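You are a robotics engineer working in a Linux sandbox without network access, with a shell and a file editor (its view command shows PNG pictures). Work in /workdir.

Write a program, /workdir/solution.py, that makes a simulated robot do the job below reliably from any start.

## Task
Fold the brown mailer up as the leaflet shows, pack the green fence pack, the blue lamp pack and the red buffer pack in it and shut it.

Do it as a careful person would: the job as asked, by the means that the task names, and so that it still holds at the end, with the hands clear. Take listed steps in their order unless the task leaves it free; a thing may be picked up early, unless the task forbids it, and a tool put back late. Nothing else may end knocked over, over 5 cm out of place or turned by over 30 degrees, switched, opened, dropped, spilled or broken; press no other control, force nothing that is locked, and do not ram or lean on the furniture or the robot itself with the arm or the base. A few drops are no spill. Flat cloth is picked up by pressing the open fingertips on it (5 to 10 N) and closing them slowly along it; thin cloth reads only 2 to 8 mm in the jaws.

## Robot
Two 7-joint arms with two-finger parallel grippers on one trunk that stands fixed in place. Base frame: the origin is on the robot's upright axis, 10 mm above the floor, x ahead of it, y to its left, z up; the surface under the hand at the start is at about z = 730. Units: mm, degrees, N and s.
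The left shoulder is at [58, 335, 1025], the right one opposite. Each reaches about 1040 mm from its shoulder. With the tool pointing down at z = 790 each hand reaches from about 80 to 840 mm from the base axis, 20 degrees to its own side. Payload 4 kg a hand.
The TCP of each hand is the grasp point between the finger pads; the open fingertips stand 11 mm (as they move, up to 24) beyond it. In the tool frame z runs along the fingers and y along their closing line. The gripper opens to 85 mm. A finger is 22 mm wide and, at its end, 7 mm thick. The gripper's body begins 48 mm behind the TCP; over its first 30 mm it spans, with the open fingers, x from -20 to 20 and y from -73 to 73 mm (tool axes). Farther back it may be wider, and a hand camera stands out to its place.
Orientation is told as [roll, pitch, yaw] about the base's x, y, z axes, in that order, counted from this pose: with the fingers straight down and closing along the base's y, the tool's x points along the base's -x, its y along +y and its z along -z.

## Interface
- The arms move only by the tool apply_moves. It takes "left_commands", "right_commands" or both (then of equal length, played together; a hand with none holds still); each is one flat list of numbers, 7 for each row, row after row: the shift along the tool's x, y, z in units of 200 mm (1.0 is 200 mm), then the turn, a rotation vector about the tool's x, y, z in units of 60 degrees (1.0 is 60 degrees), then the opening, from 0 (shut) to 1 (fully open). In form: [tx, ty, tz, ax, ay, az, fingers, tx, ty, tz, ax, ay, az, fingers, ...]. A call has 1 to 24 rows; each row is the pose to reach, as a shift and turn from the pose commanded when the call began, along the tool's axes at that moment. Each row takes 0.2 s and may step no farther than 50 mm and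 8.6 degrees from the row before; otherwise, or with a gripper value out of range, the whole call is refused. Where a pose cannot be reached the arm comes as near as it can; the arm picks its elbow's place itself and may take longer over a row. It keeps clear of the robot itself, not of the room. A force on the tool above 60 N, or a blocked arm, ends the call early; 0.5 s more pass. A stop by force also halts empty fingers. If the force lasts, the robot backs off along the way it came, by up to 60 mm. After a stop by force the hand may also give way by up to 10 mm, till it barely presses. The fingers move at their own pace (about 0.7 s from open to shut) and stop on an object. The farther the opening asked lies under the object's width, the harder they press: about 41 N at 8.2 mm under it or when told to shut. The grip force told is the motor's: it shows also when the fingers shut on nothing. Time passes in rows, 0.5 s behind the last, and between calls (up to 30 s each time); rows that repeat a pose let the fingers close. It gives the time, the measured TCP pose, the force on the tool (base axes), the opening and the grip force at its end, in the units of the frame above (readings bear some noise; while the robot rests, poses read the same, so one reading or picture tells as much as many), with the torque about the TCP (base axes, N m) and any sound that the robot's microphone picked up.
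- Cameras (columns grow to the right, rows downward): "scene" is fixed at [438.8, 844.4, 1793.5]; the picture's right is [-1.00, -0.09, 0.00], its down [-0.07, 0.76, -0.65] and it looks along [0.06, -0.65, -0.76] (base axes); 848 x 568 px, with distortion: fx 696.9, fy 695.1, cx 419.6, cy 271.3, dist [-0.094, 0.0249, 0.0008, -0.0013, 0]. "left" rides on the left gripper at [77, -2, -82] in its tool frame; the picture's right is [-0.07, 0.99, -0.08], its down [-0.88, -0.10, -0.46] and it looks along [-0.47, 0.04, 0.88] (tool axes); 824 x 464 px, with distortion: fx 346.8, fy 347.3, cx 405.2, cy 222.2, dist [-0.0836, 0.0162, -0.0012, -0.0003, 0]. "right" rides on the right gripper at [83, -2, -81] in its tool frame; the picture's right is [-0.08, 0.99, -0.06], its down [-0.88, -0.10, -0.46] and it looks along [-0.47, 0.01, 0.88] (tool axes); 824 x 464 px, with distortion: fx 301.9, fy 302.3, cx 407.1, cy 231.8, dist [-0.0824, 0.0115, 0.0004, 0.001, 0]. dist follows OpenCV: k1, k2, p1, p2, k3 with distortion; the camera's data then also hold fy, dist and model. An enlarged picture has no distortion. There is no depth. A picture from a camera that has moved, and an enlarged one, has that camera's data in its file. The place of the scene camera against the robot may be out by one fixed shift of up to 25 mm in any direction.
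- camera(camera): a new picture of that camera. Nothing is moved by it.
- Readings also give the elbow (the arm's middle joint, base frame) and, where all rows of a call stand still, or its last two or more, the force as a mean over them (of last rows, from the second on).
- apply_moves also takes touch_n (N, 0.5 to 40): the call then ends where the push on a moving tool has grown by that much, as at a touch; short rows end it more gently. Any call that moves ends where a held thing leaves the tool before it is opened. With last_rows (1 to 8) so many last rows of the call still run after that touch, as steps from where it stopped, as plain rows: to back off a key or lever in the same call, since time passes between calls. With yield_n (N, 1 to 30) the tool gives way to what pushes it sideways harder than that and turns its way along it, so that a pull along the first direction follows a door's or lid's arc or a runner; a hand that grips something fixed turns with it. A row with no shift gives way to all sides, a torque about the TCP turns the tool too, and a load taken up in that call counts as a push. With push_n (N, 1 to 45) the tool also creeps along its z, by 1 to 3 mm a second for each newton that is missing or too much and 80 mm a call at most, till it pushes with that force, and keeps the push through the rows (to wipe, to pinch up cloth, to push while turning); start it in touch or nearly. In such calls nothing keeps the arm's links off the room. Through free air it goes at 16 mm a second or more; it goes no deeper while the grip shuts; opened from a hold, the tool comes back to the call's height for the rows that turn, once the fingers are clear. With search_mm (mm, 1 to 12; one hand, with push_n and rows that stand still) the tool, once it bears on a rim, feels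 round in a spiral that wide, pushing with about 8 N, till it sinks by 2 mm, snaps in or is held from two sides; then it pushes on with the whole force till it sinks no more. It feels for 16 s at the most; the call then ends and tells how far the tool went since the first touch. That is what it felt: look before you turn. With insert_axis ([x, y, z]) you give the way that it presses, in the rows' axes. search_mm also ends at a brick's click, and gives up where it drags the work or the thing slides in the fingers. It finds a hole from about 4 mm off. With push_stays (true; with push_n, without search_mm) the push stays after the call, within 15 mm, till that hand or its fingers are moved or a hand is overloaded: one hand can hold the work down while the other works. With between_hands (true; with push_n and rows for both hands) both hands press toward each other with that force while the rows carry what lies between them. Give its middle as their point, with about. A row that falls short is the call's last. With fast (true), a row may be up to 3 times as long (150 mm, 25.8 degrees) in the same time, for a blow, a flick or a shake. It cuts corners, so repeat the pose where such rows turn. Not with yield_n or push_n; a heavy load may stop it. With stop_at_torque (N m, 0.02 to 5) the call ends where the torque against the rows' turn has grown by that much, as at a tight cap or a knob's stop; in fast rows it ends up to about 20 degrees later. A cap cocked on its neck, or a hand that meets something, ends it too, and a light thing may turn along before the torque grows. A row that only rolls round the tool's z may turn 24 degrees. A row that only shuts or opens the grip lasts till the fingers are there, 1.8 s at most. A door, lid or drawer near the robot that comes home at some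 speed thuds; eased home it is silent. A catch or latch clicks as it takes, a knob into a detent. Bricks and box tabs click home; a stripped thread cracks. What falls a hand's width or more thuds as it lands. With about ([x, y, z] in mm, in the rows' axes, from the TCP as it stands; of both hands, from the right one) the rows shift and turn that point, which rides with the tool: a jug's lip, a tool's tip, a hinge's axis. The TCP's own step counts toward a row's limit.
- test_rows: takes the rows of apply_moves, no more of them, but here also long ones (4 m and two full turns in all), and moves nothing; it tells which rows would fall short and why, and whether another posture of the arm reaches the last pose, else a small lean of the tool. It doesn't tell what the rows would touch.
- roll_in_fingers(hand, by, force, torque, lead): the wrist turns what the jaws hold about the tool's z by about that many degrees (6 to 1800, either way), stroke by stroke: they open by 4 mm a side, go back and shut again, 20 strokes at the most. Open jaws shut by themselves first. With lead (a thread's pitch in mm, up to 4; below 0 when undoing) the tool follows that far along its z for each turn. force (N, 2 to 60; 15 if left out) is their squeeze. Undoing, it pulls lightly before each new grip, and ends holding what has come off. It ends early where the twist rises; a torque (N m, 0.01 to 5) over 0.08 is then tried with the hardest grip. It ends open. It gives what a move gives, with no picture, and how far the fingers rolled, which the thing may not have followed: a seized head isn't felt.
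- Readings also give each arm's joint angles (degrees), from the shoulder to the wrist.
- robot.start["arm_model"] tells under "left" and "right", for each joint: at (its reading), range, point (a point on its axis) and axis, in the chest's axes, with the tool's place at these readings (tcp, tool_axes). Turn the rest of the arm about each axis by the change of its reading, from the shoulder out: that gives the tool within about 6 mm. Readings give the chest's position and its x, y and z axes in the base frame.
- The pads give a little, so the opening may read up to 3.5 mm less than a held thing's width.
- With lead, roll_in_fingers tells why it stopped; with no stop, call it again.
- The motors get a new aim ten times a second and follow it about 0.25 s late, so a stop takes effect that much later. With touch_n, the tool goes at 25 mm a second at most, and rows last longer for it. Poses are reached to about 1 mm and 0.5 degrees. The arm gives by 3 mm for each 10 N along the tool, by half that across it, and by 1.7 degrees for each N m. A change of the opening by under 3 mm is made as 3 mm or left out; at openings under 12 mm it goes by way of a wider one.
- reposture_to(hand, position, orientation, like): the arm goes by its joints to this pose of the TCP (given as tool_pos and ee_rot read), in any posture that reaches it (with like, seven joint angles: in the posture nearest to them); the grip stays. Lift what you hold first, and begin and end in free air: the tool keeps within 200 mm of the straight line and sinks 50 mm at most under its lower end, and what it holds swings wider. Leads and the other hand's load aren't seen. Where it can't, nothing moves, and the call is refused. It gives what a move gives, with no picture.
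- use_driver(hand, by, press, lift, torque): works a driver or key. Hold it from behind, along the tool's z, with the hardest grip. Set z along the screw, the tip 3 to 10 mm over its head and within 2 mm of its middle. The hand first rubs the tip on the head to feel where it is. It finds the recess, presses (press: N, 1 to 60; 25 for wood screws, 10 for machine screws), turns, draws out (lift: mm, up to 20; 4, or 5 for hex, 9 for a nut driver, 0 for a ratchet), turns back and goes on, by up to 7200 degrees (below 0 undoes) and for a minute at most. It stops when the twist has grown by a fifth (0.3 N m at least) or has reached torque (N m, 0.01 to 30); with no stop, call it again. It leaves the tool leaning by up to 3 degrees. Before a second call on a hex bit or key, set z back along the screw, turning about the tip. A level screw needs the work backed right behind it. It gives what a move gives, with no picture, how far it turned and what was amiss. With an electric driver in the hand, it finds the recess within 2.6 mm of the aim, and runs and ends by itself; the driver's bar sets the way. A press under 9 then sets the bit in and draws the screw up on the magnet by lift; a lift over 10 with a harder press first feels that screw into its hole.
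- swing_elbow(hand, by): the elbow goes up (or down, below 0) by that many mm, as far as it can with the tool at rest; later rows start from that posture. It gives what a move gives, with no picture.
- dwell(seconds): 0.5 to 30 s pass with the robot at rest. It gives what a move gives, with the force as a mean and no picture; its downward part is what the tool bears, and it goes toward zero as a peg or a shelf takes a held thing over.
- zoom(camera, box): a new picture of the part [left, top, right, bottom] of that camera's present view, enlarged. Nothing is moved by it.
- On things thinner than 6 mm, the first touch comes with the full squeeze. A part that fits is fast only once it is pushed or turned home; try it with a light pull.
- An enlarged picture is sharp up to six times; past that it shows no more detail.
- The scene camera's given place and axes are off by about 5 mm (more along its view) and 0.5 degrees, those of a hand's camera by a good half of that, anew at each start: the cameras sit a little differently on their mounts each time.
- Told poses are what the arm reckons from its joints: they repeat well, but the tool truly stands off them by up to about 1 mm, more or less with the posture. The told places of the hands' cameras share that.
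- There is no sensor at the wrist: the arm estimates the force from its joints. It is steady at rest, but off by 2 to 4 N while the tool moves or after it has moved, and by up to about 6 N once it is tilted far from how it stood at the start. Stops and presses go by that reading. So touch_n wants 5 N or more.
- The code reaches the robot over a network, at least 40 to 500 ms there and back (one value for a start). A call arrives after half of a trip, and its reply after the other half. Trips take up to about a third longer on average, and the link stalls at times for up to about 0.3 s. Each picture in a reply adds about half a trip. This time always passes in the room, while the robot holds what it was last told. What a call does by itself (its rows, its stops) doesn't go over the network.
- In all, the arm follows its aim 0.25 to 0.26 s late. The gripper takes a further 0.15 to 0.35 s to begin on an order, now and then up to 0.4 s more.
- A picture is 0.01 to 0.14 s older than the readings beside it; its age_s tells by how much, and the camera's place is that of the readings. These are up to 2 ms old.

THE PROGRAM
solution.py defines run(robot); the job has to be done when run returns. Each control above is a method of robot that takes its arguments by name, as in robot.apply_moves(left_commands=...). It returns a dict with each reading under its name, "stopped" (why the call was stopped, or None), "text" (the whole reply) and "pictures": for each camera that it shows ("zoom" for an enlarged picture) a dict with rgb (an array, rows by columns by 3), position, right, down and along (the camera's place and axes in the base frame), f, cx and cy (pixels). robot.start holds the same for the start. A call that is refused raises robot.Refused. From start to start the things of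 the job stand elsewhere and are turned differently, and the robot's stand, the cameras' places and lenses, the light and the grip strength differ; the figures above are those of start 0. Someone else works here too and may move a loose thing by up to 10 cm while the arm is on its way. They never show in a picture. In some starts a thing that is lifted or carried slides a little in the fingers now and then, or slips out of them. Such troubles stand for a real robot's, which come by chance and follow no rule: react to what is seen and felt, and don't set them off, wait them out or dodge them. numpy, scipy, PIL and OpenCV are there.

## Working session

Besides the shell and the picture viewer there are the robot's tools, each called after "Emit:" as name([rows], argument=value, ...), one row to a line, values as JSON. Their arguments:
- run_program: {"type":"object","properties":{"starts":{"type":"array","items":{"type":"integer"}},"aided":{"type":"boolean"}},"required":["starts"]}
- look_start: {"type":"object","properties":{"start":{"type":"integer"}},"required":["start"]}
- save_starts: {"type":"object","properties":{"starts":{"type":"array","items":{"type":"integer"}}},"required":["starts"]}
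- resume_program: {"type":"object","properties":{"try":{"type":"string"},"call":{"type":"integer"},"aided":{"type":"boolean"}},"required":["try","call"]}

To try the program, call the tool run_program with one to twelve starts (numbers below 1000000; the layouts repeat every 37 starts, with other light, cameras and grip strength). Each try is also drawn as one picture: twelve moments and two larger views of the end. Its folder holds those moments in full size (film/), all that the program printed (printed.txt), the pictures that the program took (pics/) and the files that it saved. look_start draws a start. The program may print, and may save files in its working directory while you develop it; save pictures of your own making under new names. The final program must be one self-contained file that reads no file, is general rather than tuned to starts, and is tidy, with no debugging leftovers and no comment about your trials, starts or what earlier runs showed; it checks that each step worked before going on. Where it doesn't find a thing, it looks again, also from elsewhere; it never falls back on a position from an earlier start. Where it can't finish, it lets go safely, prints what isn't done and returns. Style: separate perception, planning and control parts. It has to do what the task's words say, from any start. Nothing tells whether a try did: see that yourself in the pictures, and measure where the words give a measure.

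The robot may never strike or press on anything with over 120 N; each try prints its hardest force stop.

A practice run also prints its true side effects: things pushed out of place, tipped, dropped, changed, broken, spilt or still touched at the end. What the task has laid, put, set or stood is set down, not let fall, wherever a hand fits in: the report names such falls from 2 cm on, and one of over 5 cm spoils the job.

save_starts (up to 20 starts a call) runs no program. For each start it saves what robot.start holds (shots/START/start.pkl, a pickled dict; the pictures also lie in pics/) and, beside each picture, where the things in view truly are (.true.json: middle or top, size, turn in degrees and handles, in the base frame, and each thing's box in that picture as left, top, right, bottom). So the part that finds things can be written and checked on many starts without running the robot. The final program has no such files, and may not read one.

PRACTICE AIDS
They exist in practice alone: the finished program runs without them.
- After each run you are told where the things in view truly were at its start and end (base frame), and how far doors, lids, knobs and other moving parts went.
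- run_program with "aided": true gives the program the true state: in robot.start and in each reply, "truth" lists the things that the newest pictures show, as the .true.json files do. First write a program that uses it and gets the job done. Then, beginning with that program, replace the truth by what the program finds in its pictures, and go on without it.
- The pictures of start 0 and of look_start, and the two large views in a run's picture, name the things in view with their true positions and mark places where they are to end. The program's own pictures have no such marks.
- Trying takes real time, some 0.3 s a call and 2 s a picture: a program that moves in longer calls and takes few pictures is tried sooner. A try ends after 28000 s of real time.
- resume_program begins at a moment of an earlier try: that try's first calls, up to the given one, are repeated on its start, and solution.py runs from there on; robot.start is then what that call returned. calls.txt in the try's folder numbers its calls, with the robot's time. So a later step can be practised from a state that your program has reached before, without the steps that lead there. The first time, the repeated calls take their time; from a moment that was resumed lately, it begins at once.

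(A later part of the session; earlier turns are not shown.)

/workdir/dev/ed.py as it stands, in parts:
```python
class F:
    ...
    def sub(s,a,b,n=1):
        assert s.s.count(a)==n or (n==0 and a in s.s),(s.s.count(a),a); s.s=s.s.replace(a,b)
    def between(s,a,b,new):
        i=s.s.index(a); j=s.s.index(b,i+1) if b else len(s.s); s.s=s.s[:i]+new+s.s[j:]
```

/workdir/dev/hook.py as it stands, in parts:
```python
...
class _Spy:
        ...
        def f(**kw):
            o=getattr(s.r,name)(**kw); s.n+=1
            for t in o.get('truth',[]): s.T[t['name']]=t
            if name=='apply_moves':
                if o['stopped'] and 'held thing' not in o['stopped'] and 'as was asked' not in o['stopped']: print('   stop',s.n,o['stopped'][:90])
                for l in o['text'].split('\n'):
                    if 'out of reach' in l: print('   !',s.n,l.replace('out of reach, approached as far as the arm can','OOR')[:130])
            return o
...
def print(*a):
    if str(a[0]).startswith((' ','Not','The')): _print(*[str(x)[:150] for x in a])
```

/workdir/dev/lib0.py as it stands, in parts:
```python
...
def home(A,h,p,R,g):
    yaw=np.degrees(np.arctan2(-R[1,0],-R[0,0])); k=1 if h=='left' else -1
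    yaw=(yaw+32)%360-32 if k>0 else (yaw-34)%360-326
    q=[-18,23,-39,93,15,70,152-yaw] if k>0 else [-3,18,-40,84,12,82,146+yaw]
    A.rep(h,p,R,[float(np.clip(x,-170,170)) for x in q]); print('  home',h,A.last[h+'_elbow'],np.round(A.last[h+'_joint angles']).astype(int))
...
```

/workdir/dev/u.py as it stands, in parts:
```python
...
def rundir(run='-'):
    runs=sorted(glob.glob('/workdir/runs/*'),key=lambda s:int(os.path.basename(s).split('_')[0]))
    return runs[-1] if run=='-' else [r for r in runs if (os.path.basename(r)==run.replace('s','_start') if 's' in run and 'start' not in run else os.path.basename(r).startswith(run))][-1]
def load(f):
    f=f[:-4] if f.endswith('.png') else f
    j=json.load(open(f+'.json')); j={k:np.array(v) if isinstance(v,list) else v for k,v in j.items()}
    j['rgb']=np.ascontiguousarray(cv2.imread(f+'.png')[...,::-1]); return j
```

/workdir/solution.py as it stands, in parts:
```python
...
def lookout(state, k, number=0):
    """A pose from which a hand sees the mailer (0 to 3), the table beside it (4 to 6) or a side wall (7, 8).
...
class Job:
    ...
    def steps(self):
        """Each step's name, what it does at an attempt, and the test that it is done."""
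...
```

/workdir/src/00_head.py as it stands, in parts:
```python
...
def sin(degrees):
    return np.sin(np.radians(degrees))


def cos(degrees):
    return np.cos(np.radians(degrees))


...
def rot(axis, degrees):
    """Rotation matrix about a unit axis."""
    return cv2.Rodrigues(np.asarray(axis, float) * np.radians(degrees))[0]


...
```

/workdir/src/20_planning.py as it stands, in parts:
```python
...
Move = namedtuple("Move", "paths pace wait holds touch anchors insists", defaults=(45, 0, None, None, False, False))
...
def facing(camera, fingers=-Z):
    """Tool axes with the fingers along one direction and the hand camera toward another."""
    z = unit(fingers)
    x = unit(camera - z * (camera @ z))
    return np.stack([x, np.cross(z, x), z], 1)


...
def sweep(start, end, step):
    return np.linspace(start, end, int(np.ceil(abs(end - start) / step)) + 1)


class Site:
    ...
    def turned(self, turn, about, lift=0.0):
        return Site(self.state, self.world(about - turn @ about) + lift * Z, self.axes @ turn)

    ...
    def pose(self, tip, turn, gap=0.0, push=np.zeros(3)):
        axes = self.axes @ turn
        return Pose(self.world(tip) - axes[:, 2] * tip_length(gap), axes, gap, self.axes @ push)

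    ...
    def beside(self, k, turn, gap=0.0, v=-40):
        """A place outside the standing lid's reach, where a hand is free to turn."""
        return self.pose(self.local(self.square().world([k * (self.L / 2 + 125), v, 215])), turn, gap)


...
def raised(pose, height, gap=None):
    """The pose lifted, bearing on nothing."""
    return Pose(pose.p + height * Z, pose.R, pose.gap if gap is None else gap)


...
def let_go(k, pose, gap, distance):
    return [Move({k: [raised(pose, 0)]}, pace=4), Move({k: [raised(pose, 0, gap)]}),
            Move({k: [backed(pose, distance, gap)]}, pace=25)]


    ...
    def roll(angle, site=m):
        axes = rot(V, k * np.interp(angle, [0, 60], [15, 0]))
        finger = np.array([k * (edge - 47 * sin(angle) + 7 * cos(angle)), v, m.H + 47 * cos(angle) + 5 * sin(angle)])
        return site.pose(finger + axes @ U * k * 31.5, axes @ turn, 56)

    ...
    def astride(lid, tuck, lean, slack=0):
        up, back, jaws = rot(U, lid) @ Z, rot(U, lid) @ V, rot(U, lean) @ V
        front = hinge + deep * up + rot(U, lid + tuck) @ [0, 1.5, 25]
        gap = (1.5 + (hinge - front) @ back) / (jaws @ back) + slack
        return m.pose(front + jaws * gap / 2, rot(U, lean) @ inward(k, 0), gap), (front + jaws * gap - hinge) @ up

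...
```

```bash
cd /workdir && dev/t 055s7 10; echo; dev/t 055s2 10; cat dev/hook.py; cat dev/mk; cat dev/t
```

```text
10 lock the left wall 0
173  R[104,43,110]g24.0f[-1,0,0]
174  R[104,35,32]g24.0f[0,-1,-1]
175  R[104,35,32]g2.9f[0,-1,-1]
176  R[104,26,19]g2.9f[-1,0,6] B=92 y=54
178  R[104,29,25]g2.9f[0,-1,1] B=83
179  R[104,29,26]g2.9f[0,0,1]
180  R[104,29,26]g24.0f[0,0,0] B=80
181  R[104,21,104]g24.0f[0,-1,0]
182  R[232,-40,235]g24.0f[0,-1,0]
183 
188  R[102,-7,94]g24.0f[-1,-3,0]
189  R[103,1,15]g17.9f[0,-2,0]
190  R[104,2,15]g2.9f[-1,-1,0]
191  R[103,2,14]g3.2f[-1,-4,9] rfe=92 rbe=92
192  R[104,2,12]g3.2f[0,-4,8] F=86 B=84
193  R[104,1,10]g3.2f[0,-4,7] F=88 B=86
194  R[104,2,8]g3.2f[0,-3,7] rfe=90 rbe=90
195  R[104,2,8]g2.9f[0,-2,1] B=87
197  L[-116,-10,144]g0.0f[-1,-1,0] R[104,2,8]g3.2f[0,-1,0] li=4 lt=5 lo=86
199  L[-95,-11,50]g56.8f[0,0,3] R[104,2,8]g3.2f[0,-1,0] lt=100 lo=90 li=38 rfe=92 rbe=92
201  L[-101,14,37]g22.4f[3,-3,4] R[103,2,8]g3.2f[-3,0,1] x=500 y=58 yaw=-92 li=73 lt=92 ro=36 rfe=88 rbe=88
202  L[-101,15,33]g22.7f[0,-4,47] R[104,2,8]g3.2f[-4,1,0] li=77 lt=88
204  L[-100,15,31]g22.4f[-1,-5,14] R[104,2,8]g3.2f[-3,0,0] li=82 lt=85
205  L[-100,15,32]g22.4f[0,-3,0] R[104,2,8]g3.2f[0,-1,1] y=55 li=92 lt=78 rfe=89 rbe=89
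206  L[-104,-24,85]g22.4f[-1,2,-1] R[104,2,8]g3.2f[-1,-2,1]
207  L[-231,-42,215]g0.0f[0,0,0] R[104,2,8]g3.2f[-1,-2,0] x=498 lt=58
208  L[-232,-42,215]g0.0f[0,0,1] R[104,2,8]g2.9f[-1,-1,0]
209  L[-232,-42,215]g0.0f[0,0,1] R[104,2,9]g17.9f[0,-2,1] F=85 B=80 y=51 ro=32
210  L[-232,-42,215]g0.0f[0,0,1] R[105,-6,86]g17.9f[0,-1,-2]
211  L[-232,-42,215]g0.0f[1,0,1] R[233,-36,234]g24.0f[0,-3,1] li=52 lo=51
212 

10 lock the left wall 0
173  R[109,43,112]g24.0f[1,-2,0]
174  R[109,35,34]g24.0f[1,-2,-1]
175  R[109,35,33]g2.8f[1,-2,-1]
176  R[109,26,19]g2.8f[1,1,6] B=92 x=526 rbe=89
178  R[110,29,26]g2.8f[2,0,-1] B=83 yaw=-92
179  R[109,29,26]g2.8f[1,0,1]
180  R[109,29,25]g24.0f[0,-1,-1] B=81
181  R[110,21,105]g24.0f[0,-3,-1]
182  R[238,-38,235]g24.0f[1,-1,-1]
183 
188  R[109,-7,96]g24.0f[0,-2,-1]
189  R[109,1,16]g18.0f[2,-1,-1] ro=36
190  R[109,1,16]g3.2f[2,0,-1]
191  R[106,1,13]g3.2f[0,-4,8] F=85 B=83 rfe=92 rbe=91
192  R[107,1,12]g3.2f[1,-5,8]
193  R[107,1,11]g3.2f[2,-4,8] F=88 B=86
194  R[107,2,8]g3.2f[1,-3,6] F=90 B=88 x=528
195  R[108,2,8]g3.2f[0,-1,1]
197  L[-121,-10,147]g0.0f[1,1,0] R[109,2,8]g3.2f[0,-2,-1] li=4 lt=4 lo=86
199  L[-100,-10,52]g58.0f[1,0,6] R[108,1,8]g3.2f[2,-1,-2] lt=100 li=41 lo=90
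201  L[-106,14,38]g22.0f[0,-2,1] R[107,2,8]g3.2f[-2,1,0] x=531 y=9 li=77 lt=89 rfe=88 ro=29 rbe=88
202  L[-106,14,37]g21.2f[-2,-6,53] R[108,2,8]g3.2f[-3,4,-1] li=81 lt=86
204  L[-106,14,37]g20.8f[-2,-6,18] R[108,2,8]g3.2f[-2,2,0] li=85 lt=82
205  L[-105,15,37]g22.0f[-2,-1,1] R[109,2,9]g3.2f[0,0,1] y=7 li=95 lt=77
206  L[-109,-24,87]g22.0f[-1,0,1] R[109,2,9]g3.2f[0,0,2]
207  L[-236,-48,215]g0.0f[2,1,0] R[109,2,8]g3.2f[1,0,2] rbe=90
208  L[-236,-47,215]g0.0f[0,2,0] R[109,2,8]g3.2f[0,0,2]
209  L[-236,-47,215]g0.0f[0,2,0] R[108,2,8]g18.0f[0,0,1] F=86 B=81 x=529 y=0 lt=56 li=54
210  L[-236,-47,215]g0.0f[0,1,1] R[109,-6,87]g18.0f[0,0,-1] F=84
211  L[-236,-48,215]g0.0f[0,1,0] R[238,-32,236]g24.0f[0,-1,-1] lo=51 lbe=87
212 

# ---- dev hook
import pickle
_SH={'front wall':'front','back wall':'back','left outer wall':'left outer','right outer wall':'right outer','left wall top':'left top','right wall top':'right top','left inner wall':'left inner','right inner wall':'right inner','left lid wing':'left wing','right lid wing':'right wing','tuck flap':'tuck','lid flap':'tuck'}
def _ab(k): return {'front':'F','back':'B'}.get(k,''.join(w[0] for w in k.split()) if ' ' in k else k)
class _Spy:
    def __init__(s,r): s.r=r; s.n=_CALL; s.T={}; s.start=r.start; s.Refused=r.Refused; s.log=[]; s.pics=[]
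    def __getattr__(s,name):
        def f(**kw):
            o=getattr(s.r,name)(**kw); s.n+=1
            for t in o.get('truth',[]): s.T[t['name']]=t
            if name=='apply_moves':
                if o['stopped'] and 'held thing' not in o['stopped'] and 'as was asked' not in o['stopped']: print('   stop',s.n,o['stopped'][:90])
                for l in o['text'].split('\n'):
                    if 'out of reach' in l: print('   !',s.n,l.replace('out of reach, approached as far as the arm can','OOR')[:130])
            return o
        return f
def _truth(T,s):
    t={}; R=rot(Z,s['yaw'])
    for n,e in T.items():
        if n.endswith(' ear') and abs(e['axis'][2])>.3: a=np.array(e['axis'])@R; a*=np.sign(a[2]); t[n.split()[3]]=90+np.degrees(np.arctan2(a[1],a[2]))*(1 if 'front' in n else -1)
    for n,e in T.items():
        if n=='brown mailer': t.update(x=e['centre'][0],y=e['centre'][1],yaw=e['yaw'])
        elif 'now' in e and n.startswith('brown'): t[_SH.get(n[13:],n[13:])]=e['now']
    return t
def _trace(job,tag):
    A=job.arms; m=Site(job.state); t=_truth({e['name']:e for e in A.reply.get('truth',[])},job.state); o=f'{A.robot.n} {tag}'
    for k in SIDES:
        p=A.pose(k); tip=m.local(p.p+p.R[:,2]*tip_length(p.gap))
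        if tip[2]<235 or p.gap<80: o+=f" {'LR'[k>0]}{np.round(tip).astype(int).tolist()}g{p.gap:.1f}f{np.round(A.reading(k,'ft_force')@m.axes).astype(int).tolist()}".replace(', ',',')
    for k,v in t.items():
        if abs(v-job.tl.get(k,0))>1.4: o+=f' {_ab(k)}={v:.0f}'; job.tl[k]=v
    open('trace.txt','a').write(o+(f" [{A.reply['heard']}]" if A.reply.get('heard') else '')+'\n')
_run=run
def run(robot):
    spy=_Spy(robot); J=Job; init,steps,obs,view,follow,survey,prep=J.__init__,J.steps,J.observe,Arms.view,Arms.follow,J.survey,Arms.prepare; jobs=[]
    if _SAVED: spy.start={**robot.dwell(seconds=.5),**{k:robot.start.get(k,v) for k,v in _SAVED['start'].items()}}; spy.n+=1
    def init2(s,r):
        init(s,r); jobs.append(s); s.tl={}
        if _SAVED: s.__dict__.update(_SAVED['job']); s.arms.casts=_SAVED['casts']
    def steps2(s):
        for i,(name,act,done) in enumerate(steps(s)):
            def act2(a,i=i,act=act,name=name):
                open('trace.txt','a').write(f'== {i} {name} {a}\n')
                pickle.dump(dict(step=i,attempt=a,call=spy.n,job={k:v for k,v in s.__dict__.items() if k!='arms'},casts=s.arms.casts,start={k:spy.start[k] for k in ('arm_model','chest axes','chest position')}),open('steps.pkl','ab'))
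                s.tag=f'{i}{"abcdefgh"[a]}'; act(a)
            if _FIRST<=i<=_LAST: yield name,act2,done
    def view2(s,k):
        v=view(s,k); v.rec=(spy.n,HAND[k],s.casts[k],tuple(s.pose(k))); pickle.dump((v.rec,jobs[0].tag,dict(spy.T)),open('views.pkl','ab')); return v
    def report(s,expected):
        t=_truth(spy.T,s.state); o=f' {s.tag}@{spy.n}'
        for k,v in s.state.items():
            if k in t and (abs(t[k]-v)>(2.2 if k in PLACE else 10 if k.endswith(('ear','top','inner','wing')) else 3.5)): o+=f' {_ab(k)}={t[k]:.0f}({v-t[k]:+.0f})'
            elif k in expected or (k in ('front','back') and abs(v-s.before[k])>2): o+=f' {_ab(k)}{"=" if k in t else "~"}{t.get(k,v):.0f}'
        _print(o,s.arms.heard[:5],end=';')
    def obs2(s,*outs):
        s.before=dict(s.state); spy.T={}; views=[]
        try: views=obs(s,*outs)
        finally:
            if spy.T and _SCENE: spy.camera(camera='scene')
            pickle.dump((s.tag,s.before,outs,[v.rec for v in views],dict(spy.T),s.state),open('obs.pkl','ab')); report(s,outs[0] if outs else {})
        return views
    def survey2(s,a):
        survey(s,a); m=spy.T.get('brown mailer'); _print(' '.join(f'{k}={s.state[k]:.0f}' for k in ('x','y','yaw','L','W','H')),m and np.round(np.array([s.state[k] for k in ('x','y','z','yaw','L','W')])-[*m['centre'],m['yaw'],*m['size'][:2]]+[0,0,1.5,0,0,0],1))
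    def follow2(s,*a,**kw):
        try: return follow(s,*a,**kw)
        finally: _trace(jobs[0],'')
    J.__init__,J.steps,J.observe,Arms.view,Arms.follow,J.survey=init2,steps2,obs2,view2,follow2,survey2
    _run(spy)
_print=print
def print(*a):
    if str(a[0]).startswith((' ','Not','The')): _print(*[str(x)[:150] for x in a])
#!/usr/bin/env python3
"""mk [final] | mk [last=N] [from=RUN:STEP[:ATTEMPT]] [scene=0]"""
import sys,glob,pickle,re
sys.path.insert(0,'/workdir/dev'); from u import rundir
o=dict(a.split('=') if '=' in a else (a,1) for a in sys.argv[1:])
s='\n\n\n'.join(open(f).read().strip('\n') for f in sorted(glob.glob('/workdir/src/*.py')))+'\n'
if 'final' not in o:
    saved=None; first=call=0
    if 'from' in o:
        r,first,*a=o['from'].split(':'); first=int(first); f=open(rundir(r)+'/steps.pkl','rb')
        while not saved or (saved['step'],saved['attempt'])!=(first,int(a[0]) if a else 0): saved=pickle.load(f)
        call=saved['call']; print(rundir(r).split('/')[-1],'call',call)
    s+=f"import pickle\n_FIRST,_LAST,_CALL,_SCENE={first},{o.get('last',99)},{call},{o.get('scene',1)}\n_SAVED=pickle.loads({pickle.dumps(saved)!r})\n"+open('/workdir/dev/hook.py').read()
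open('/workdir/solution.py','w').write(s); exec(compile(s,'solution.py','exec'),{})
#!/usr/bin/env python3
"""t RUN STEP [ATT] : trace of a step"""
import sys; sys.path.insert(0,'/workdir/dev'); from u import rundir
for b in open(rundir(sys.argv[1])+'/trace.txt').read().split('== ')[1:]:
    w=b.split('\n')[0].split()
    if w[0] in sys.argv[2].split(',') and w[-1]==(sys.argv[3] if len(sys.argv)>3 else '0'): print(b,end='')
```

```bash
cd /workdir && dev/t 055s7 10 1; echo; dev/t 055s2 10 1; ls runs | tail -5; ls runs/055_start7 runs/055_start7/pics | head -30
```

```text
10 lock the left wall 1
216  R[104,-6,91]g24.0f[0,-2,0]
217  R[104,2,13]g17.9f[-1,-3,1]
218  R[104,2,13]g2.9f[-1,-2,1]
219  R[103,2,13]g3.2f[-1,-5,8] rfe=91 rbe=91
220  R[103,2,13]g3.2f[0,-5,9]
221  R[103,2,11]g3.2f[-1,-5,9] F=87 B=82
222  R[103,2,9]g3.2f[0,-3,8] F=89 B=84
223  R[104,2,9]g3.2f[0,-2,3]
225  L[-89,-8,73]g62.4f[-5,1,6] R[106,2,7]g3.5f[4,-2,1] F=92 B=88 y=44 li=85 lt=27 rfe=95 rbe=96 lo=78 lbe=131
227  L[-96,-8,55]g64.0f[-1,1,9] R[104,3,8]g3.2f[2,0,0] B=86 y=47 li=66 lt=44 rfe=94 rbe=94 lbe=124
229  L[-98,13,50]g61.6f[6,-5,14] R[103,2,8]g3.2f[-2,-1,1] x=500 y=53 li=76 lt=35 lo=83 rfe=88 rbe=89 lbe=122
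231  L[-96,14,49]g62.4f[1,-5,6] R[103,1,8]g3.2f[-1,1,1] B=88 li=67 lt=44 ro=30
233  L[-97,17,49]g62.7f[2,-3,7] R[104,2,7]g3.2f[-3,-2,0] x=502 li=68 lo=81 lbe=118
235  L[-97,20,49]g64.3f[0,-4,11] R[104,1,7]g3.2f[1,-1,0] y=51 lt=46 lo=80 rfe=90 rbe=90 lbe=116
236  L[-97,23,48]g64.0f[-2,-4,8] R[104,1,6]g3.2f[-1,-2,0] B=90 li=66 lt=49 lbe=111
237  L[-98,24,49]g61.6f[-2,-1,2] R[104,1,6]g3.2f[0,-2,0] li=64 lt=52 lbe=108
238  L[-101,-17,134]g62.1f[0,0,0] R[104,1,6]g3.2f[-1,-2,0] x=497 yaw=-90 ro=32 li=52
239  L[-101,-17,134]g62.1f[0,0,0] R[104,-6,105]g14.7f[0,-1,-1] F=84 B=80 y=47 lo=51 lbe=89
240 

10 lock the left wall 1
216  R[109,-7,94]g24.8f[0,-1,-1]
217  R[109,1,14]g17.6f[1,0,-1]
218  R[109,2,14]g3.2f[1,0,-1]
219  R[107,2,12]g3.2f[1,-3,8] F=86 rfe=91
220  R[107,2,11]g2.8f[1,-3,5] F=87 B=83
221  R[108,2,9]g2.8f[2,-4,5] F=89 B=85
222  R[107,2,7]g3.2f[1,-4,5]
223  R[110,3,7]g3.2f[2,-1,-1] y=-2
225  L[-95,-8,74]g63.2f[-4,2,7] R[111,2,6]g3.6f[3,-1,-3] F=92 B=88 y=-9 li=85 lt=27 rfe=96 rbe=96 lo=75 lbe=137
227  L[-102,-8,59]g63.6f[-2,1,10] R[110,3,7]g3.6f[2,1,-2] li=70 lt=42 lbe=128
229  L[-101,13,54]g63.2f[4,-2,19] R[109,2,6]g3.2f[1,0,-2] x=532 y=-4 yaw=-94 li=76 lt=36 lo=79 rfe=92 ro=30 rbe=93 lbe=125
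234  L[-104,24,50]g65.2f[-1,-3,9] R[110,2,6]g3.2f[0,-1,-1] B=91 lo=76 lt=41 lbe=109
235  L[-104,24,52]g62.0f[-3,-1,4] R[110,2,6]g3.2f[1,-1,-1] li=72 lt=44 lbe=102
236  L[-107,-17,141]g74.0f[0,1,1] R[110,1,6]g3.2f[1,-2,0] li=56 lt=50 lo=51
237  L[-107,-17,140]g74.0f[-1,1,1] R[110,-3,105]g14.8f[0,-1,0] F=82 B=79 x=530 y=-8 rfe=89 rbe=91 lbe=89
238 
054_start10
054_start2
054_start7
055_start2
055_start7
runs/055_start7:
calls.txt
film
film.png
obs.pkl
pics
printed.txt
solution.py
steps.pkl
trace.txt
views.pkl

runs/055_start7/pics:
000_left.json
000_left.png
000_right.json
000_right.png
000_scene.json
000_scene.png
006_left.json
006_left.png
007_right.json
007_right.png
009_left.json
009_left.png
010_right.json
010_right.png
013_left.json
013_left.png
014_right.json
```

```bash
cd /workdir && cat dev/ed.py && cat > tmp/e1.py <<'EOF'
import sys; sys.path.insert(0,'dev')
from ed import F
with F('20') as f:
    f.sub('''    def roll(angle, site=m):
        axes = rot(V, k * np.interp(angle, [0, 60], [15, 0]))
''','''    def roll(angle, site=m, tilt=0):
        axes = rot(V, k * np.interp(angle, [0, 60], [15, tilt]))
''')
    f.sub('''        stand = [roll(110, m.turned(rot(V, k * (90 - angle)), k * U * m.L / 2)) for angle in sweep(start + 5, 90, 8)]
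''','''        stand = [roll(85, m.turned(rot(V, k * (90 - angle)), k * U * m.L / 2), 25) for angle in sweep(start + 5, 90, 8)]
''')
    f.between('''    # The hard squeeze brings the tabs''','''def pack_slope''','''    lean = np.interp(m.H, [66, 81], [32, 10])
    palm_down = m.H - 74 * cos(lean) + 16 * sin(lean)
    # The hard squeeze, low down, brings the tabs over their slots; under the light one the palm presses them home.
    squeeze = [astride(max(12, m.H - 63), 5, gap) for gap in (40, 25, 0, 0, 0)]
    seat = [astride(palm_down + 6, lean, 10)._replace(p=astride(palm_down + 6 - 6 * share, lean, 10).p, push=-30 * share * Z)
            for share in np.linspace(0, 1, 8)]
    return (take + [Move({k: [raised(m.beside(k, rot(V, k * 40) @ turn), 20)] + stand}, wait=3)]
            + [Move({k: [roll(angle) for angle in sweep(rolled, 135, 15)]}, wait=6),
               Move({k: squeeze}, pace=10, wait=1.5), Move({k: [astride(max(12, m.H - 63), 5, 10)] * 2}),
               Move({k: seat}, wait=2)]
            + let_go(k, seat[-1], 22, m.H + 5) + [Move({k: [m.beside(k, turn)]})] + leave)


''')
    f.sub('''    start = m.state[f"{side} outer"] - 15
''','''    def astride(z, lean, gap):
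        tip = [k * (m.L / 2 + 1 - max(gap, 10) / 2), 72 * sin(lean) - 18 * cos(lean) - 4, z]
        return m.pose(tip, rot(U, lean) @ facing(-V), gap)

    start = m.state[f"{side} outer"] - 15
''')
EOF
python3 tmp/e1.py && sed -n '/^def plan_lock_side/,/^def pack_slope/p' src/20_planning.py && dev/mk from=055s7:10
```

```text
class F:
    def __init__(s,f): s.f=f if '/' in f else __import__('glob').glob(f'/workdir/src/{f}*')[0]; s.s=open(s.f).read()
    def __enter__(s): return s
    def __exit__(s,t,*a):
        if t is None: open(s.f,'w').write(s.s)
    def sub(s,a,b,n=1):
        assert s.s.count(a)==n or (n==0 and a in s.s),(s.s.count(a),a); s.s=s.s.replace(a,b)
    def between(s,a,b,new):
        i=s.s.index(a); j=s.s.index(b,i+1) if b else len(s.s); s.s=s.s[:i]+new+s.s[j:]
def plan_lock_side(m, k):
    """Stand a side wall up, roll its inner half over the ears and squeeze it till its tabs are in the floor."""
    side, turn, v, edge = HAND[k], rot(U, 5) @ facing(-V), -10, m.L / 2 - 4

    def roll(angle, site=m, tilt=0):
        axes = rot(V, k * np.interp(angle, [0, 60], [15, tilt]))
        finger = np.array([k * (edge - 47 * sin(angle) + 7 * cos(angle)), v, m.H + 47 * cos(angle) + 5 * sin(angle)])
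        return site.pose(finger + axes @ U * k * 31.5, axes @ turn, 56)

    def lift(angle, out=0):
        return under_side(m, k, angle, v, rot(V, k * np.interp(angle, [40, 90], [50, 15])) @ turn, out)

    def astride(z, lean, gap):
        tip = [k * (m.L / 2 + 1 - max(gap, 10) / 2), 72 * sin(lean) - 18 * cos(lean) - 4, z]
        return m.pose(tip, rot(U, lean) @ facing(-V), gap)

    start = m.state[f"{side} outer"] - 15
    if m.state[f"{side} top"] + m.state[f"{side} inner"] < 45:
        stand, rolled = [lift(start, 50)] + [lift(angle) for angle in sweep(start, 90, 10)], 0
    else:
        stand = [roll(85, m.turned(rot(V, k * (90 - angle)), k * U * m.L / 2), 25) for angle in sweep(start + 5, 90, 8)]
        stand, rolled = [backed(stand[0], 50)] + stand, 110

    take, leave = (take_wall(m, -k), leave_wall(m, -k)) if m.state[f"{HAND[-k]} outer"] > 80 else hold_by_ears(m, -k)
    lean = np.interp(m.H, [66, 81], [32, 10])
    palm_down = m.H - 74 * cos(lean) + 16 * sin(lean)
    # The hard squeeze, low down, brings the tabs over their slots; under the light one the palm presses them home.
    squeeze = [astride(max(12, m.H - 63), 5, gap) for gap in (40, 25, 0, 0, 0)]
    seat = [astride(palm_down + 6, lean, 10)._replace(p=astride(palm_down + 6 - 6 * share, lean, 10).p, push=-30 * share * Z)
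            for share in np.linspace(0, 1, 8)]
    return (take + [Move({k: [raised(m.beside(k, rot(V, k * 40) @ turn), 20)] + stand}, wait=3)]
            + [Move({k: [roll(angle) for angle in sweep(rolled, 135, 15)]}, wait=6),
               Move({k: squeeze}, pace=10, wait=1.5), Move({k: [astride(max(12, m.H - 63), 5, 10)] * 2}),
               Move({k: seat}, wait=2)]
            + let_go(k, seat[-1], 22, m.H + 5) + [Move({k: [m.beside(k, turn)]})] + leave)


def pack_slope(k, pack):
055_start7 call 172
```

```bash
cd /workdir && cat > tmp/e1.py <<'EOF'
import sys; sys.path.insert(0,'dev')
from ed import F
with F('20') as f:
    f.between('''    seat = [astride(palm_down + 6''','''    return (take + [Move({k: [raised(m.beside(k, rot(V, k * 40)''','''    seat = [astride(palm_down + 6 - 6 * share, lean, 10)._replace(push=-30 * share * Z) for share in np.linspace(0, 1, 8)]
''')
with F('/workdir/dev/mk') as f:
    f.between("    saved=None; first=call=0","open('/workdir/solution.py'",'''    many=[]
    for one in o['from'].split(',') if 'from' in o else []:
        r,first,*a=one.split(':'); first=int(first); f=open(rundir(r)+'/steps.pkl','rb'); saved=None
        while not saved or (saved['step'],saved['attempt'])!=(first,int(a[0]) if a else 0): saved=pickle.load(f)
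        many.append(saved); print(rundir(r).split('/')[-1],'call',saved['call'])
    s+=f"import pickle\\n_FIRST,_LAST,_CALL,_SCENE,_SAVED=0,{o.get('last',99)},0,{o.get('scene',1)},None\\n_MANY=pickle.loads({pickle.dumps(many)!r})\\n_OPT={o!r}\\n"+open('/workdir/dev/hook.py').read()
''')
with F('/workdir/dev/hook.py') as f:
    f.sub("    spy=_Spy(robot); J=Job;","""    global _SAVED,_FIRST,_CALL
    if _MANY:
        _SAVED=min(_MANY,key=lambda s:np.linalg.norm(lookout(s['job']['state'],-1).p-robot.start['left_tool_pos'])); _FIRST,_CALL=_SAVED['step'],_SAVED['call']
    spy=_Spy(robot); J=Job;""")
EOF
python3 tmp/e1.py && dev/mk from=055s7:10,055s2:10
```

```text
055_start7 call 172
055_start2 call 172
```

```bash
cd /workdir && sed -n '/^def plan_lock_side/,/^def pack_slope/p' src/20_planning.py | tail -18 && tail -c 300 solution.py && ls runs | tail -2
```

```text
    else:
        stand = [roll(85, m.turned(rot(V, k * (90 - angle)), k * U * m.L / 2), 25) for angle in sweep(start + 5, 90, 8)]
        stand, rolled = [backed(stand[0], 50)] + stand, 110

    take, leave = (take_wall(m, -k), leave_wall(m, -k)) if m.state[f"{HAND[-k]} outer"] > 80 else hold_by_ears(m, -k)
    lean = np.interp(m.H, [66, 81], [32, 10])
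    palm_down = m.H - 74 * cos(lean) + 16 * sin(lean)
    # The hard squeeze, low down, brings the tabs over their slots; under the light one the palm presses them home.
    squeeze = [astride(max(12, m.H - 63), 5, gap) for gap in (40, 25, 0, 0, 0)]
    seat = [astride(palm_down + 6 - 6 * share, lean, 10)._replace(push=-30 * share * Z) for share in np.linspace(0, 1, 8)]
    return (take + [Move({k: [raised(m.beside(k, rot(V, k * 40) @ turn), 20)] + stand}, wait=3)]
            + [Move({k: [roll(angle) for angle in sweep(rolled, 135, 15)]}, wait=6),
               Move({k: squeeze}, pace=10, wait=1.5), Move({k: [astride(max(12, m.H - 63), 5, 10)] * 2}),
               Move({k: seat}, wait=2)]
            + let_go(k, seat[-1], 22, m.H + 5) + [Move({k: [m.beside(k, turn)]})] + leave)


def pack_slope(k, pack):
     try: return follow(s,*a,**kw)
        finally: _trace(jobs[0],'')
    J.__init__,J.steps,J.observe,Arms.view,Arms.follow,J.survey=init2,steps2,obs2,view2,follow2,survey2
    _run(spy)
_print=print
def print(*a):
    if str(a[0]).startswith((' ','Not','The')): _print(*[str(x)[:150] for x in a])
055_start2
055_start7
```

Emit:
resume_program(try="055_start7", call=172, aided=true)

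```text
start 7: the program ran to its end; ended at 575 s after 93 calls; force stops 0; side effects: none; picture: runs/056_start7/film.png
truly, at the start (base frame, mm): brown mailer middle [537.0, 90.0, 745.0], turned -95.0 degrees; green fence pack middle [451.0, -294.0, 751.0], turned -107.0 degrees; brown mailer inside top [541.0, 90.0, 746.0], turned -95.0 degrees; blue lamp pack middle [543.0, 454.0, 751.0], turned -61.0 degrees; red buffer pack middle [421.0, 430.0, 751.0], turned -81.0 degrees; brown mailer right front ear middle [425.0, -33.0, 745.0], turned to -0.0 degrees (shut 90.0, open 0.0); brown mailer right outer wall middle [524.0, -56.0, 745.0], turned to 0.0 degrees (shut 90.0, open 0.0); brown mailer right wall top middle [521.0, -98.0, 745.0], turned to 0.0 degrees (shut 90.0, open 0.0); brown mailer right inner wall middle [517.0, -140.0, 745.0], turned to 0.0 degrees (shut 90.0, open 0.0); brown mailer front wall middle [435.0, 99.0, 745.0], turned to 0.0 degrees (shut 90.0, open 0.0); brown mailer right back ear middle [627.0, -51.0, 745.0], turned to 0.0 degrees (shut 90.0, open 0.0); brown mailer left inner wall middle [558.0, 320.0, 745.0], turned to 0.0 degrees (shut 90.0, open 0.0); blue plug middle [581.0, 496.0, 750.0], turned 66.0 degrees; brown mailer back wall middle [640.0, 81.0, 745.0], turned to -0.0 degrees (shut 90.0, open 0.0); brown mailer left wall top middle [554.0, 278.0, 745.0], turned to 0.0 degrees (shut 90.0, open 0.0); brown mailer left front ear middle [448.0, 231.0, 745.0], turned to -0.0 degrees (shut 90.0, open 0.0)
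truly, at the end (base frame, mm): brown mailer middle [498.0, 55.0, 745.0], turned -91.0 degrees; green fence pack middle [451.0, -294.0, 751.0], turned -107.0 degrees; brown mailer inside top [503.0, 55.0, 746.0], turned -91.0 degrees; blue lamp pack middle [543.0, 454.0, 751.0], turned -61.0 degrees; red buffer pack middle [421.0, 430.0, 751.0], turned -81.0 degrees; red plug middle [694.0, 497.0, 750.0], turned -119.0 degrees; green plug middle [732.0, 541.0, 750.0], turned 153.0 degrees; yellow plug middle [656.0, 540.0, 750.0], turned 132.0 degrees; blue plug middle [581.0, 496.0, 750.0], turned 66.0 degrees; brown mailer right lid wing middle [562.0, -72.0, 885.0], turned to 6.7 degrees (shut 90.0, open 0.0); green t-shirt middle [703.0, -429.0, 774.0], its own corners (two of the hem, then the upper outer ends) [[783.0, -424.0, 745.0], [711.0, -433.0, 744.0], [653.0, -332.0, 744.0], [759.0, -506.0, 744.0]], the middle of its top edge [620.0, -408.0, 748.0], 20% lying open; brown mailer right wall top middle [496.0, -49.0, 823.0], turned to 92.6 degrees (shut 90.0, open 0.0); brown mailer left lid wing middle [572.0, 179.0, 885.0], turned to 1.0 degrees (shut 90.0, open 0.0); brown mailer right outer wall middle [496.0, -52.0, 784.0], turned to 89.6 degrees (shut 90.0, open 0.0); red lead middle [701.0, 798.0, 746.0]; blue lead middle [596.0, 775.0, 746.0]
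truly, parts that move: brown mailer right front ear turns from 90 (shut) to 0 (open) degrees: -0 at the start, -17.7 to 151.1 on the way, 89.5 at the end; brown mailer right outer wall turns from 90 (shut) to 0 (open) degrees: 0 at the start, 0 to 90.2 on the way, 89.6 at the end; brown mailer right wall top turns from 90 (shut) to 0 (open) degrees: 0 at the start, 0 to 92.6 on the way, 92.6 at the end; brown mailer right inner wall turns from 90 (shut) to 0 (open) degrees: 0 at the start, 0 to 109.5 on the way, 86.9 at the end; brown mailer front wall turns from 90 (shut) to 0 (open) degrees: 0 at the start, 0 to 143.1 on the way, 87.2 at the end; brown mailer right back ear turns from 90 (shut) to 0 (open) degrees: 0 at the start, -7 to 152 on the way, 89.5 at the end; brown mailer left inner wall turns from 90 (shut) to 0 (open) degrees: 0 at the start, 0 to 110.1 on the way, 101.6 at the end; brown mailer back wall turns from 90 (shut) to 0 (open) degrees: -0 at the start, -0 to 139.5 on the way, 87 at the end
 10a@187 B=80 ; 10a@220 F~88 B=83 lo=90 lt=70(+23) li=107(-17) ; 11a@248 F~86 B=87 lt=78(+12) li=102(-12) ro=90 rt=93 ri=87 click;   ! 253 left hand OOR: row 7 (row 7: joint 4 at its end (1 is at the shoulder); short by 17.0 mm and 1.0 degrees)
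  interrupted: the left hand fell short
   ! 257 left hand OOR: row 7 (row 7: joint 4 at its end (1 is at the shoulder); short by 27.0 mm and 2.0 degrees)
  interrupted: the left hand fell short
   ! 261 left hand OOR: row 7 (row 7: joint 4 at its end (1 is at the shoulder); short by 36.0 mm and 3.0 degrees)
  interrupted: the left hand fell short
   ! 265 left hand OOR: row 7 (row 7: joint 4 at its end (1 is at the shoulder); short by 42.0 mm and 3.0 degrees)
  interrupted: the left hand fell short
Not done: put the green pack in, put the blue pack in, put the red pack in, fold the tuck flap, fold the left wing, fold the right wing, shut the lid
```

Emit:
resume_program(try="055_start2", call=172, aided=true)

```text
start 2: the program ran to its end; ended at 635 s after 174 calls; force stops 0; side effects: pk fences was dropped, not set down; green fence pack was let fall 11 cm into its place; picture: runs/057_start2/film.png
truly, at the start (base frame, mm): brown mailer middle [591.0, -9.0, 739.0], turned -62.0 degrees; green fence pack middle [460.0, 345.0, 747.0], turned -69.0 degrees; brown mailer inside top [595.0, -6.0, 741.0], turned -62.0 degrees; blue lamp pack middle [565.0, -351.0, 746.0], turned 95.0 degrees; red buffer pack middle [542.0, 359.0, 745.0], turned 111.0 degrees; brown mailer left inner wall middle [478.0, 200.0, 739.0], turned to 0.0 degrees (shut 90.0, open 0.0); brown mailer left wall top middle [498.0, 163.0, 739.0], turned to 0.0 degrees (shut 90.0, open 0.0); brown mailer front wall middle [498.0, -59.0, 739.0], turned to 0.0 degrees (shut 90.0, open 0.0); brown mailer left outer wall middle [518.0, 125.0, 739.0], turned to 0.0 degrees (shut 90.0, open 0.0); brown mailer right front ear middle [565.0, -181.0, 739.0], turned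 to -0.0 degrees (shut 90.0, open 0.0); brown mailer left back ear middle [616.0, 164.0, 739.0], turned to 0.0 degrees (shut 90.0, open 0.0); brown mailer left front ear middle [433.0, 64.0, 739.0], turned to -0.0 degrees (shut 90.0, open 0.0); blue plug middle [575.0, 417.0, 744.0], turned 108.0 degrees; brown mailer right outer wall middle [663.0, -142.0, 739.0], turned to 0.0 degrees (shut 90.0, open 0.0); brown mailer left lid wing middle [713.0, 207.0, 739.0], turned to 0.0 degrees (shut 90.0, open 0.0); brown mailer right wall top middle [683.0, -180.0, 739.0], turned to 0.0 degrees (shut 90.0, open 0.0)
truly, at the end (base frame, mm): brown mailer middle [529.0, 5.0, 739.0], turned -93.0 degrees; green fence pack middle [502.0, 266.0, 747.0], turned -78.0 degrees; brown mailer inside top [534.0, 5.0, 741.0], turned -93.0 degrees; blue lamp pack middle [565.0, -351.0, 746.0], turned 95.0 degrees; red buffer pack middle [542.0, 359.0, 745.0], turned 111.0 degrees; brown mailer right lid wing middle [589.0, -130.0, 883.0], turned to 1.0 degrees (shut 90.0, open 0.0); brown mailer left lid wing middle [605.0, 132.0, 883.0], turned to 1.0 degrees (shut 90.0, open 0.0); brown mailer left wall top middle [535.0, 114.0, 818.0], turned to 93.5 degrees (shut 90.0, open 0.0); brown mailer right wall top middle [523.0, -104.0, 818.0], turned to 93.9 degrees (shut 90.0, open 0.0); brown mailer tuck flap middle [598.0, 1.0, 984.0], turned to 0.0 degrees (shut 90.0, open 0.0); brown mailer left outer wall middle [536.0, 118.0, 779.0], turned to 89.7 degrees (shut 90.0, open 0.0); brown mailer right outer wall middle [522.0, -107.0, 779.0], turned to 89.7 degrees (shut 90.0, open 0.0); brown mailer left inner wall middle [535.0, 111.0, 779.0], turned to 86.0 degrees (shut 90.0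, open 0.0); brown mailer right back ear middle [560.0, -106.0, 778.0], turned to 89.6 degrees (shut 90.0, open 0.0); brown mailer left front ear middle [499.0, 117.0, 778.0], turned to 89.6 degrees (shut 90.0, open 0.0); brown mailer left back ear middle [573.0, 112.0, 778.0], turned to 89.6 degrees (shut 90.0, open 0.0)
truly, parts that move: brown mailer left inner wall turns from 90 (shut) to 0 (open) degrees: 0 at the start, 0 to 109.5 on the way, 86 at the end; brown mailer left wall top turns from 90 (shut) to 0 (open) degrees: 0 at the start, 0 to 99.8 on the way, 93.5 at the end; brown mailer front wall turns from 90 (shut) to 0 (open) degrees: 0 at the start, 0 to 143.1 on the way, 89.5 at the end; brown mailer left outer wall turns from 90 (shut) to 0 (open) degrees: 0 at the start, 0 to 90.3 on the way, 89.7 at the end; brown mailer right front ear turns from 90 (shut) to 0 (open) degrees: -0 at the start, -17.7 to 149.7 on the way, 89.6 at the end; brown mailer left back ear turns from 90 (shut) to 0 (open) degrees: 0 at the start, -9.4 to 150.7 on the way, 89.6 at the end; brown mailer left front ear turns from 90 (shut) to 0 (open) degrees: -0 at the start, -17.7 to 151.4 on the way, 89.6 at the end; brown mailer right outer wall turns from 90 (shut) to 0 (open) degrees: 0 at the start, 0 to 90.3 on the way, 89.7 at the end
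 10a@187 B=81 ; 10a@220 F=89 B=88 lo=90 lt=94 li=86 click; 11a@248 F=89 B=89 ro=90 rt=94 ri=86 click;  interrupted: the left hand does not hold what it should
 12a@263 ; 12a@273 ;  interrupted: the left hand does not hold what it should
 12b@287 ; 12b@297 ;  interrupted: the left hand does not hold what it should
 12c@311 ; 12c@321 ;  interrupted: the left hand does not hold what it should
 12d@336 thud; 12d@346 thud;Not done: put the green pack in, put the blue pack in, put the red pack in, fold the tuck flap, fold the left wing, fold the right wing, shut the lid
```

```bash
cd /workdir && dev/t 056s7 10 | tail -22; dev/t 056s7 11,12; echo; dev/t 057s2 10 | tail -15;  dev/t 057s2 12
```

```text
191  R[102,1,16]g3.2f[0,-1,0] rfe=91 rbe=92
192  R[98,1,14]g3.2f[0,-3,9] rfe=95 rbe=95
193  R[98,1,14]g3.5f[-1,-4,10] F=84 B=82
194  R[98,1,13]g3.5f[0,-4,10]
195  R[98,1,11]g3.5f[0,-4,10] F=87 B=84
196  R[98,1,10]g3.5f[1,-4,10] F=88 B=85
197  R[100,1,8]g3.5f[1,-3,9] F=90 B=87
198  R[101,0,7]g3.2f[0,-2,0] y=58 yaw=-92 rfe=91 rbe=91
200  L[-116,-10,144]g0.0f[-2,1,-2] R[101,0,8]g3.2f[0,-1,0] x=497 li=4 lt=4 lo=87
202  L[-95,-11,51]g57.6f[1,-1,5] R[101,0,8]g3.2f[-1,-1,-1] lt=100 li=35 lo=90
204  L[-101,-15,19]g26.4f[1,-1,10] R[100,0,8]g3.2f[-2,-2,0] y=62 li=70 rfe=89 lt=94 rbe=89
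206  L[-102,-15,20]g15.7f[1,0,10] R[101,0,8]g3.2f[2,-1,0] y=58 li=102 rfe=92 ro=39 lt=72 rbe=92
207  L[-103,-6,15]g13.6f[-3,1,47] R[101,0,9]g3.2f[1,2,0] x=500 li=106 lt=70
209  L[-103,-6,15]g13.1f[-3,-4,13] R[101,0,9]g3.2f[2,0,2]
210  L[-104,-7,16]g22.4f[0,1,2] R[101,0,9]g3.2f[0,-1,1]
211  L[-103,-24,92]g22.4f[0,-1,0] R[101,0,9]g3.2f[0,-1,1]
212  L[-231,-45,215]g0.0f[2,1,-2] R[101,0,9]g3.2f[-1,-1,1] x=498
213  L[-231,-45,215]g0.0f[2,1,-1] R[101,0,8]g3.2f[0,-2,1]
214  L[-231,-45,215]g0.0f[2,1,-1] R[101,0,9]g17.9f[-1,-1,1] B=83 y=55 rfe=90 ro=36 rbe=90
215  L[-231,-45,215]g0.0f[2,1,-1] R[101,-8,87]g17.9f[-1,-2,0]
216  L[-231,-45,215]g0.0f[2,0,-1] R[230,-36,236]g24.0f[0,-3,0]
217 
11 lock the right wall 0
223  L[-104,-53,111]g29.6f[0,-1,0]
224  L[-104,-25,46]g29.6f[-1,-1,1]
225  L[-104,-25,45]g9.1f[-1,-1,1] F=87 li=110
226  L[-104,-25,45]g9.1f[-1,0,16]
228  L[-104,-25,45]g9.6f[-1,-1,15] R[117,-10,144]g0.0f[0,-1,-1] lt=71 ri=4 rt=4 ro=86
230  L[-104,-25,45]g9.6f[-1,-1,12] R[96,-11,50]g57.6f[-2,-1,2] rt=83 ri=55 ro=90 lt=73 li=107
232  L[-104,-26,44]g9.6f[0,-1,10] R[105,-16,16]g9.1f[1,-2,5] ri=110 lt=75 li=105 rt=71
234  L[-104,-26,43]g9.6f[0,0,7] R[104,-16,15]g10.4f[0,-1,-2] ri=106 rt=73
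235  L[-105,-26,43]g9.6f[-1,-1,8] R[103,-4,13]g11.2f[0,2,35] B=85 ri=88 rt=91 [click, click]
237  L[-105,-26,43]g9.6f[-1,-1,8] R[103,-5,13]g10.9f[1,-2,6] ri=87 lt=77 li=103 rt=93
238  L[-105,-26,43]g9.6f[-1,-1,8] R[103,-5,14]g22.4f[-1,-2,-1]
239  L[-104,-26,43]g9.6f[0,-1,9] R[103,-24,92]g22.4f[-2,-1,-1]
240  L[-104,-26,43]g9.6f[0,-2,8] R[233,-34,215]g0.0f[-1,-1,0] B=87
241  L[-104,-24,46]g9.6f[1,-2,-2] R[233,-34,215]g0.0f[-1,-2,0]
242  L[-104,-25,47]g30.4f[1,-1,-2] R[233,-34,215]g0.0f[-1,-2,0] li=102
243  L[-104,-51,112]g30.4f[0,-1,0] R[233,-34,215]g0.0f[-1,-2,0]
244  L[-230,-47,215]g30.4f[0,1,1] R[233,-34,215]g0.0f[-1,-2,0]
245 
12 put the green pack in 0
249 
253  L[-452,229,156]g85.0f[1,1,0]

198  R[107,1,9]g3.2f[0,-1,-2]
200  L[-122,-10,147]g0.0f[1,2,0] R[107,1,10]g3.2f[1,-2,-1] rfe=91 rbe=91 li=4 lt=4 lo=86
202  L[-100,-10,53]g59.2f[1,1,5] R[107,0,9]g3.2f[2,0,-3] y=8 lt=100 li=38 lo=90 rfe=92 rbe=92
204  L[-108,-16,19]g18.8f[-1,0,6] R[106,0,9]g3.2f[0,0,-2] y=13 li=96 ro=35 rfe=88 rbe=88 lt=76
206  L[-109,-16,16]g10.4f[-2,0,1] R[107,1,10]g3.2f[1,-2,-1] y=9 li=101 rfe=91 rbe=91 lt=79
207  L[-109,-6,14]g10.4f[-1,1,36] R[107,0,10]g3.2f[1,-1,-1] x=531 yaw=-95 li=86 lt=95 [click, click]
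209  L[-109,-7,14]g10.0f[-2,-4,7] R[107,0,10]g3.2f[1,-2,-1]
210  L[-109,-7,15]g22.4f[0,-2,0] R[107,0,10]g3.2f[0,-1,-1]
211  L[-109,-25,94]g22.4f[-2,1,0] R[107,0,10]g3.2f[2,-2,0]
212  L[-236,-51,215]g0.0f[0,-1,-1] R[107,0,10]g3.2f[1,0,0]
213  L[-236,-51,215]g0.0f[0,-1,-1] R[107,0,10]g3.2f[1,1,0]
214  L[-235,-51,215]g0.0f[0,-1,-1] R[106,0,10]g18.0f[1,1,2] x=529 y=6 yaw=-93 rfe=89 ro=33
215  L[-235,-51,215]g0.0f[0,0,-1] R[107,-8,89]g18.0f[1,-1,-1]
216  L[-236,-51,215]g0.0f[-1,-1,0] R[238,-29,237]g24.0f[0,1,-1]
217 
12 put the green pack in 0
249 
253  L[-309,-87,120]g85.0f[0,2,0]
255  L[-309,-87,35]g67.2f[0,1,0]
256  L[-309,-87,5]g67.2f[2,1,0]
257  L[-309,-88,5]g52.8f[1,2,0]
258  L[-310,-88,105]g52.8f[1,1,0]
259  L[-309,-88,105]g52.8f[0,0,1]
260 
264  L[-201,-47,186]g85.0f[1,2,0]
266  L[-91,-40,185]g85.0f[0,2,0]
268  L[-91,-40,186]g85.0f[0,2,-1]
270 
```

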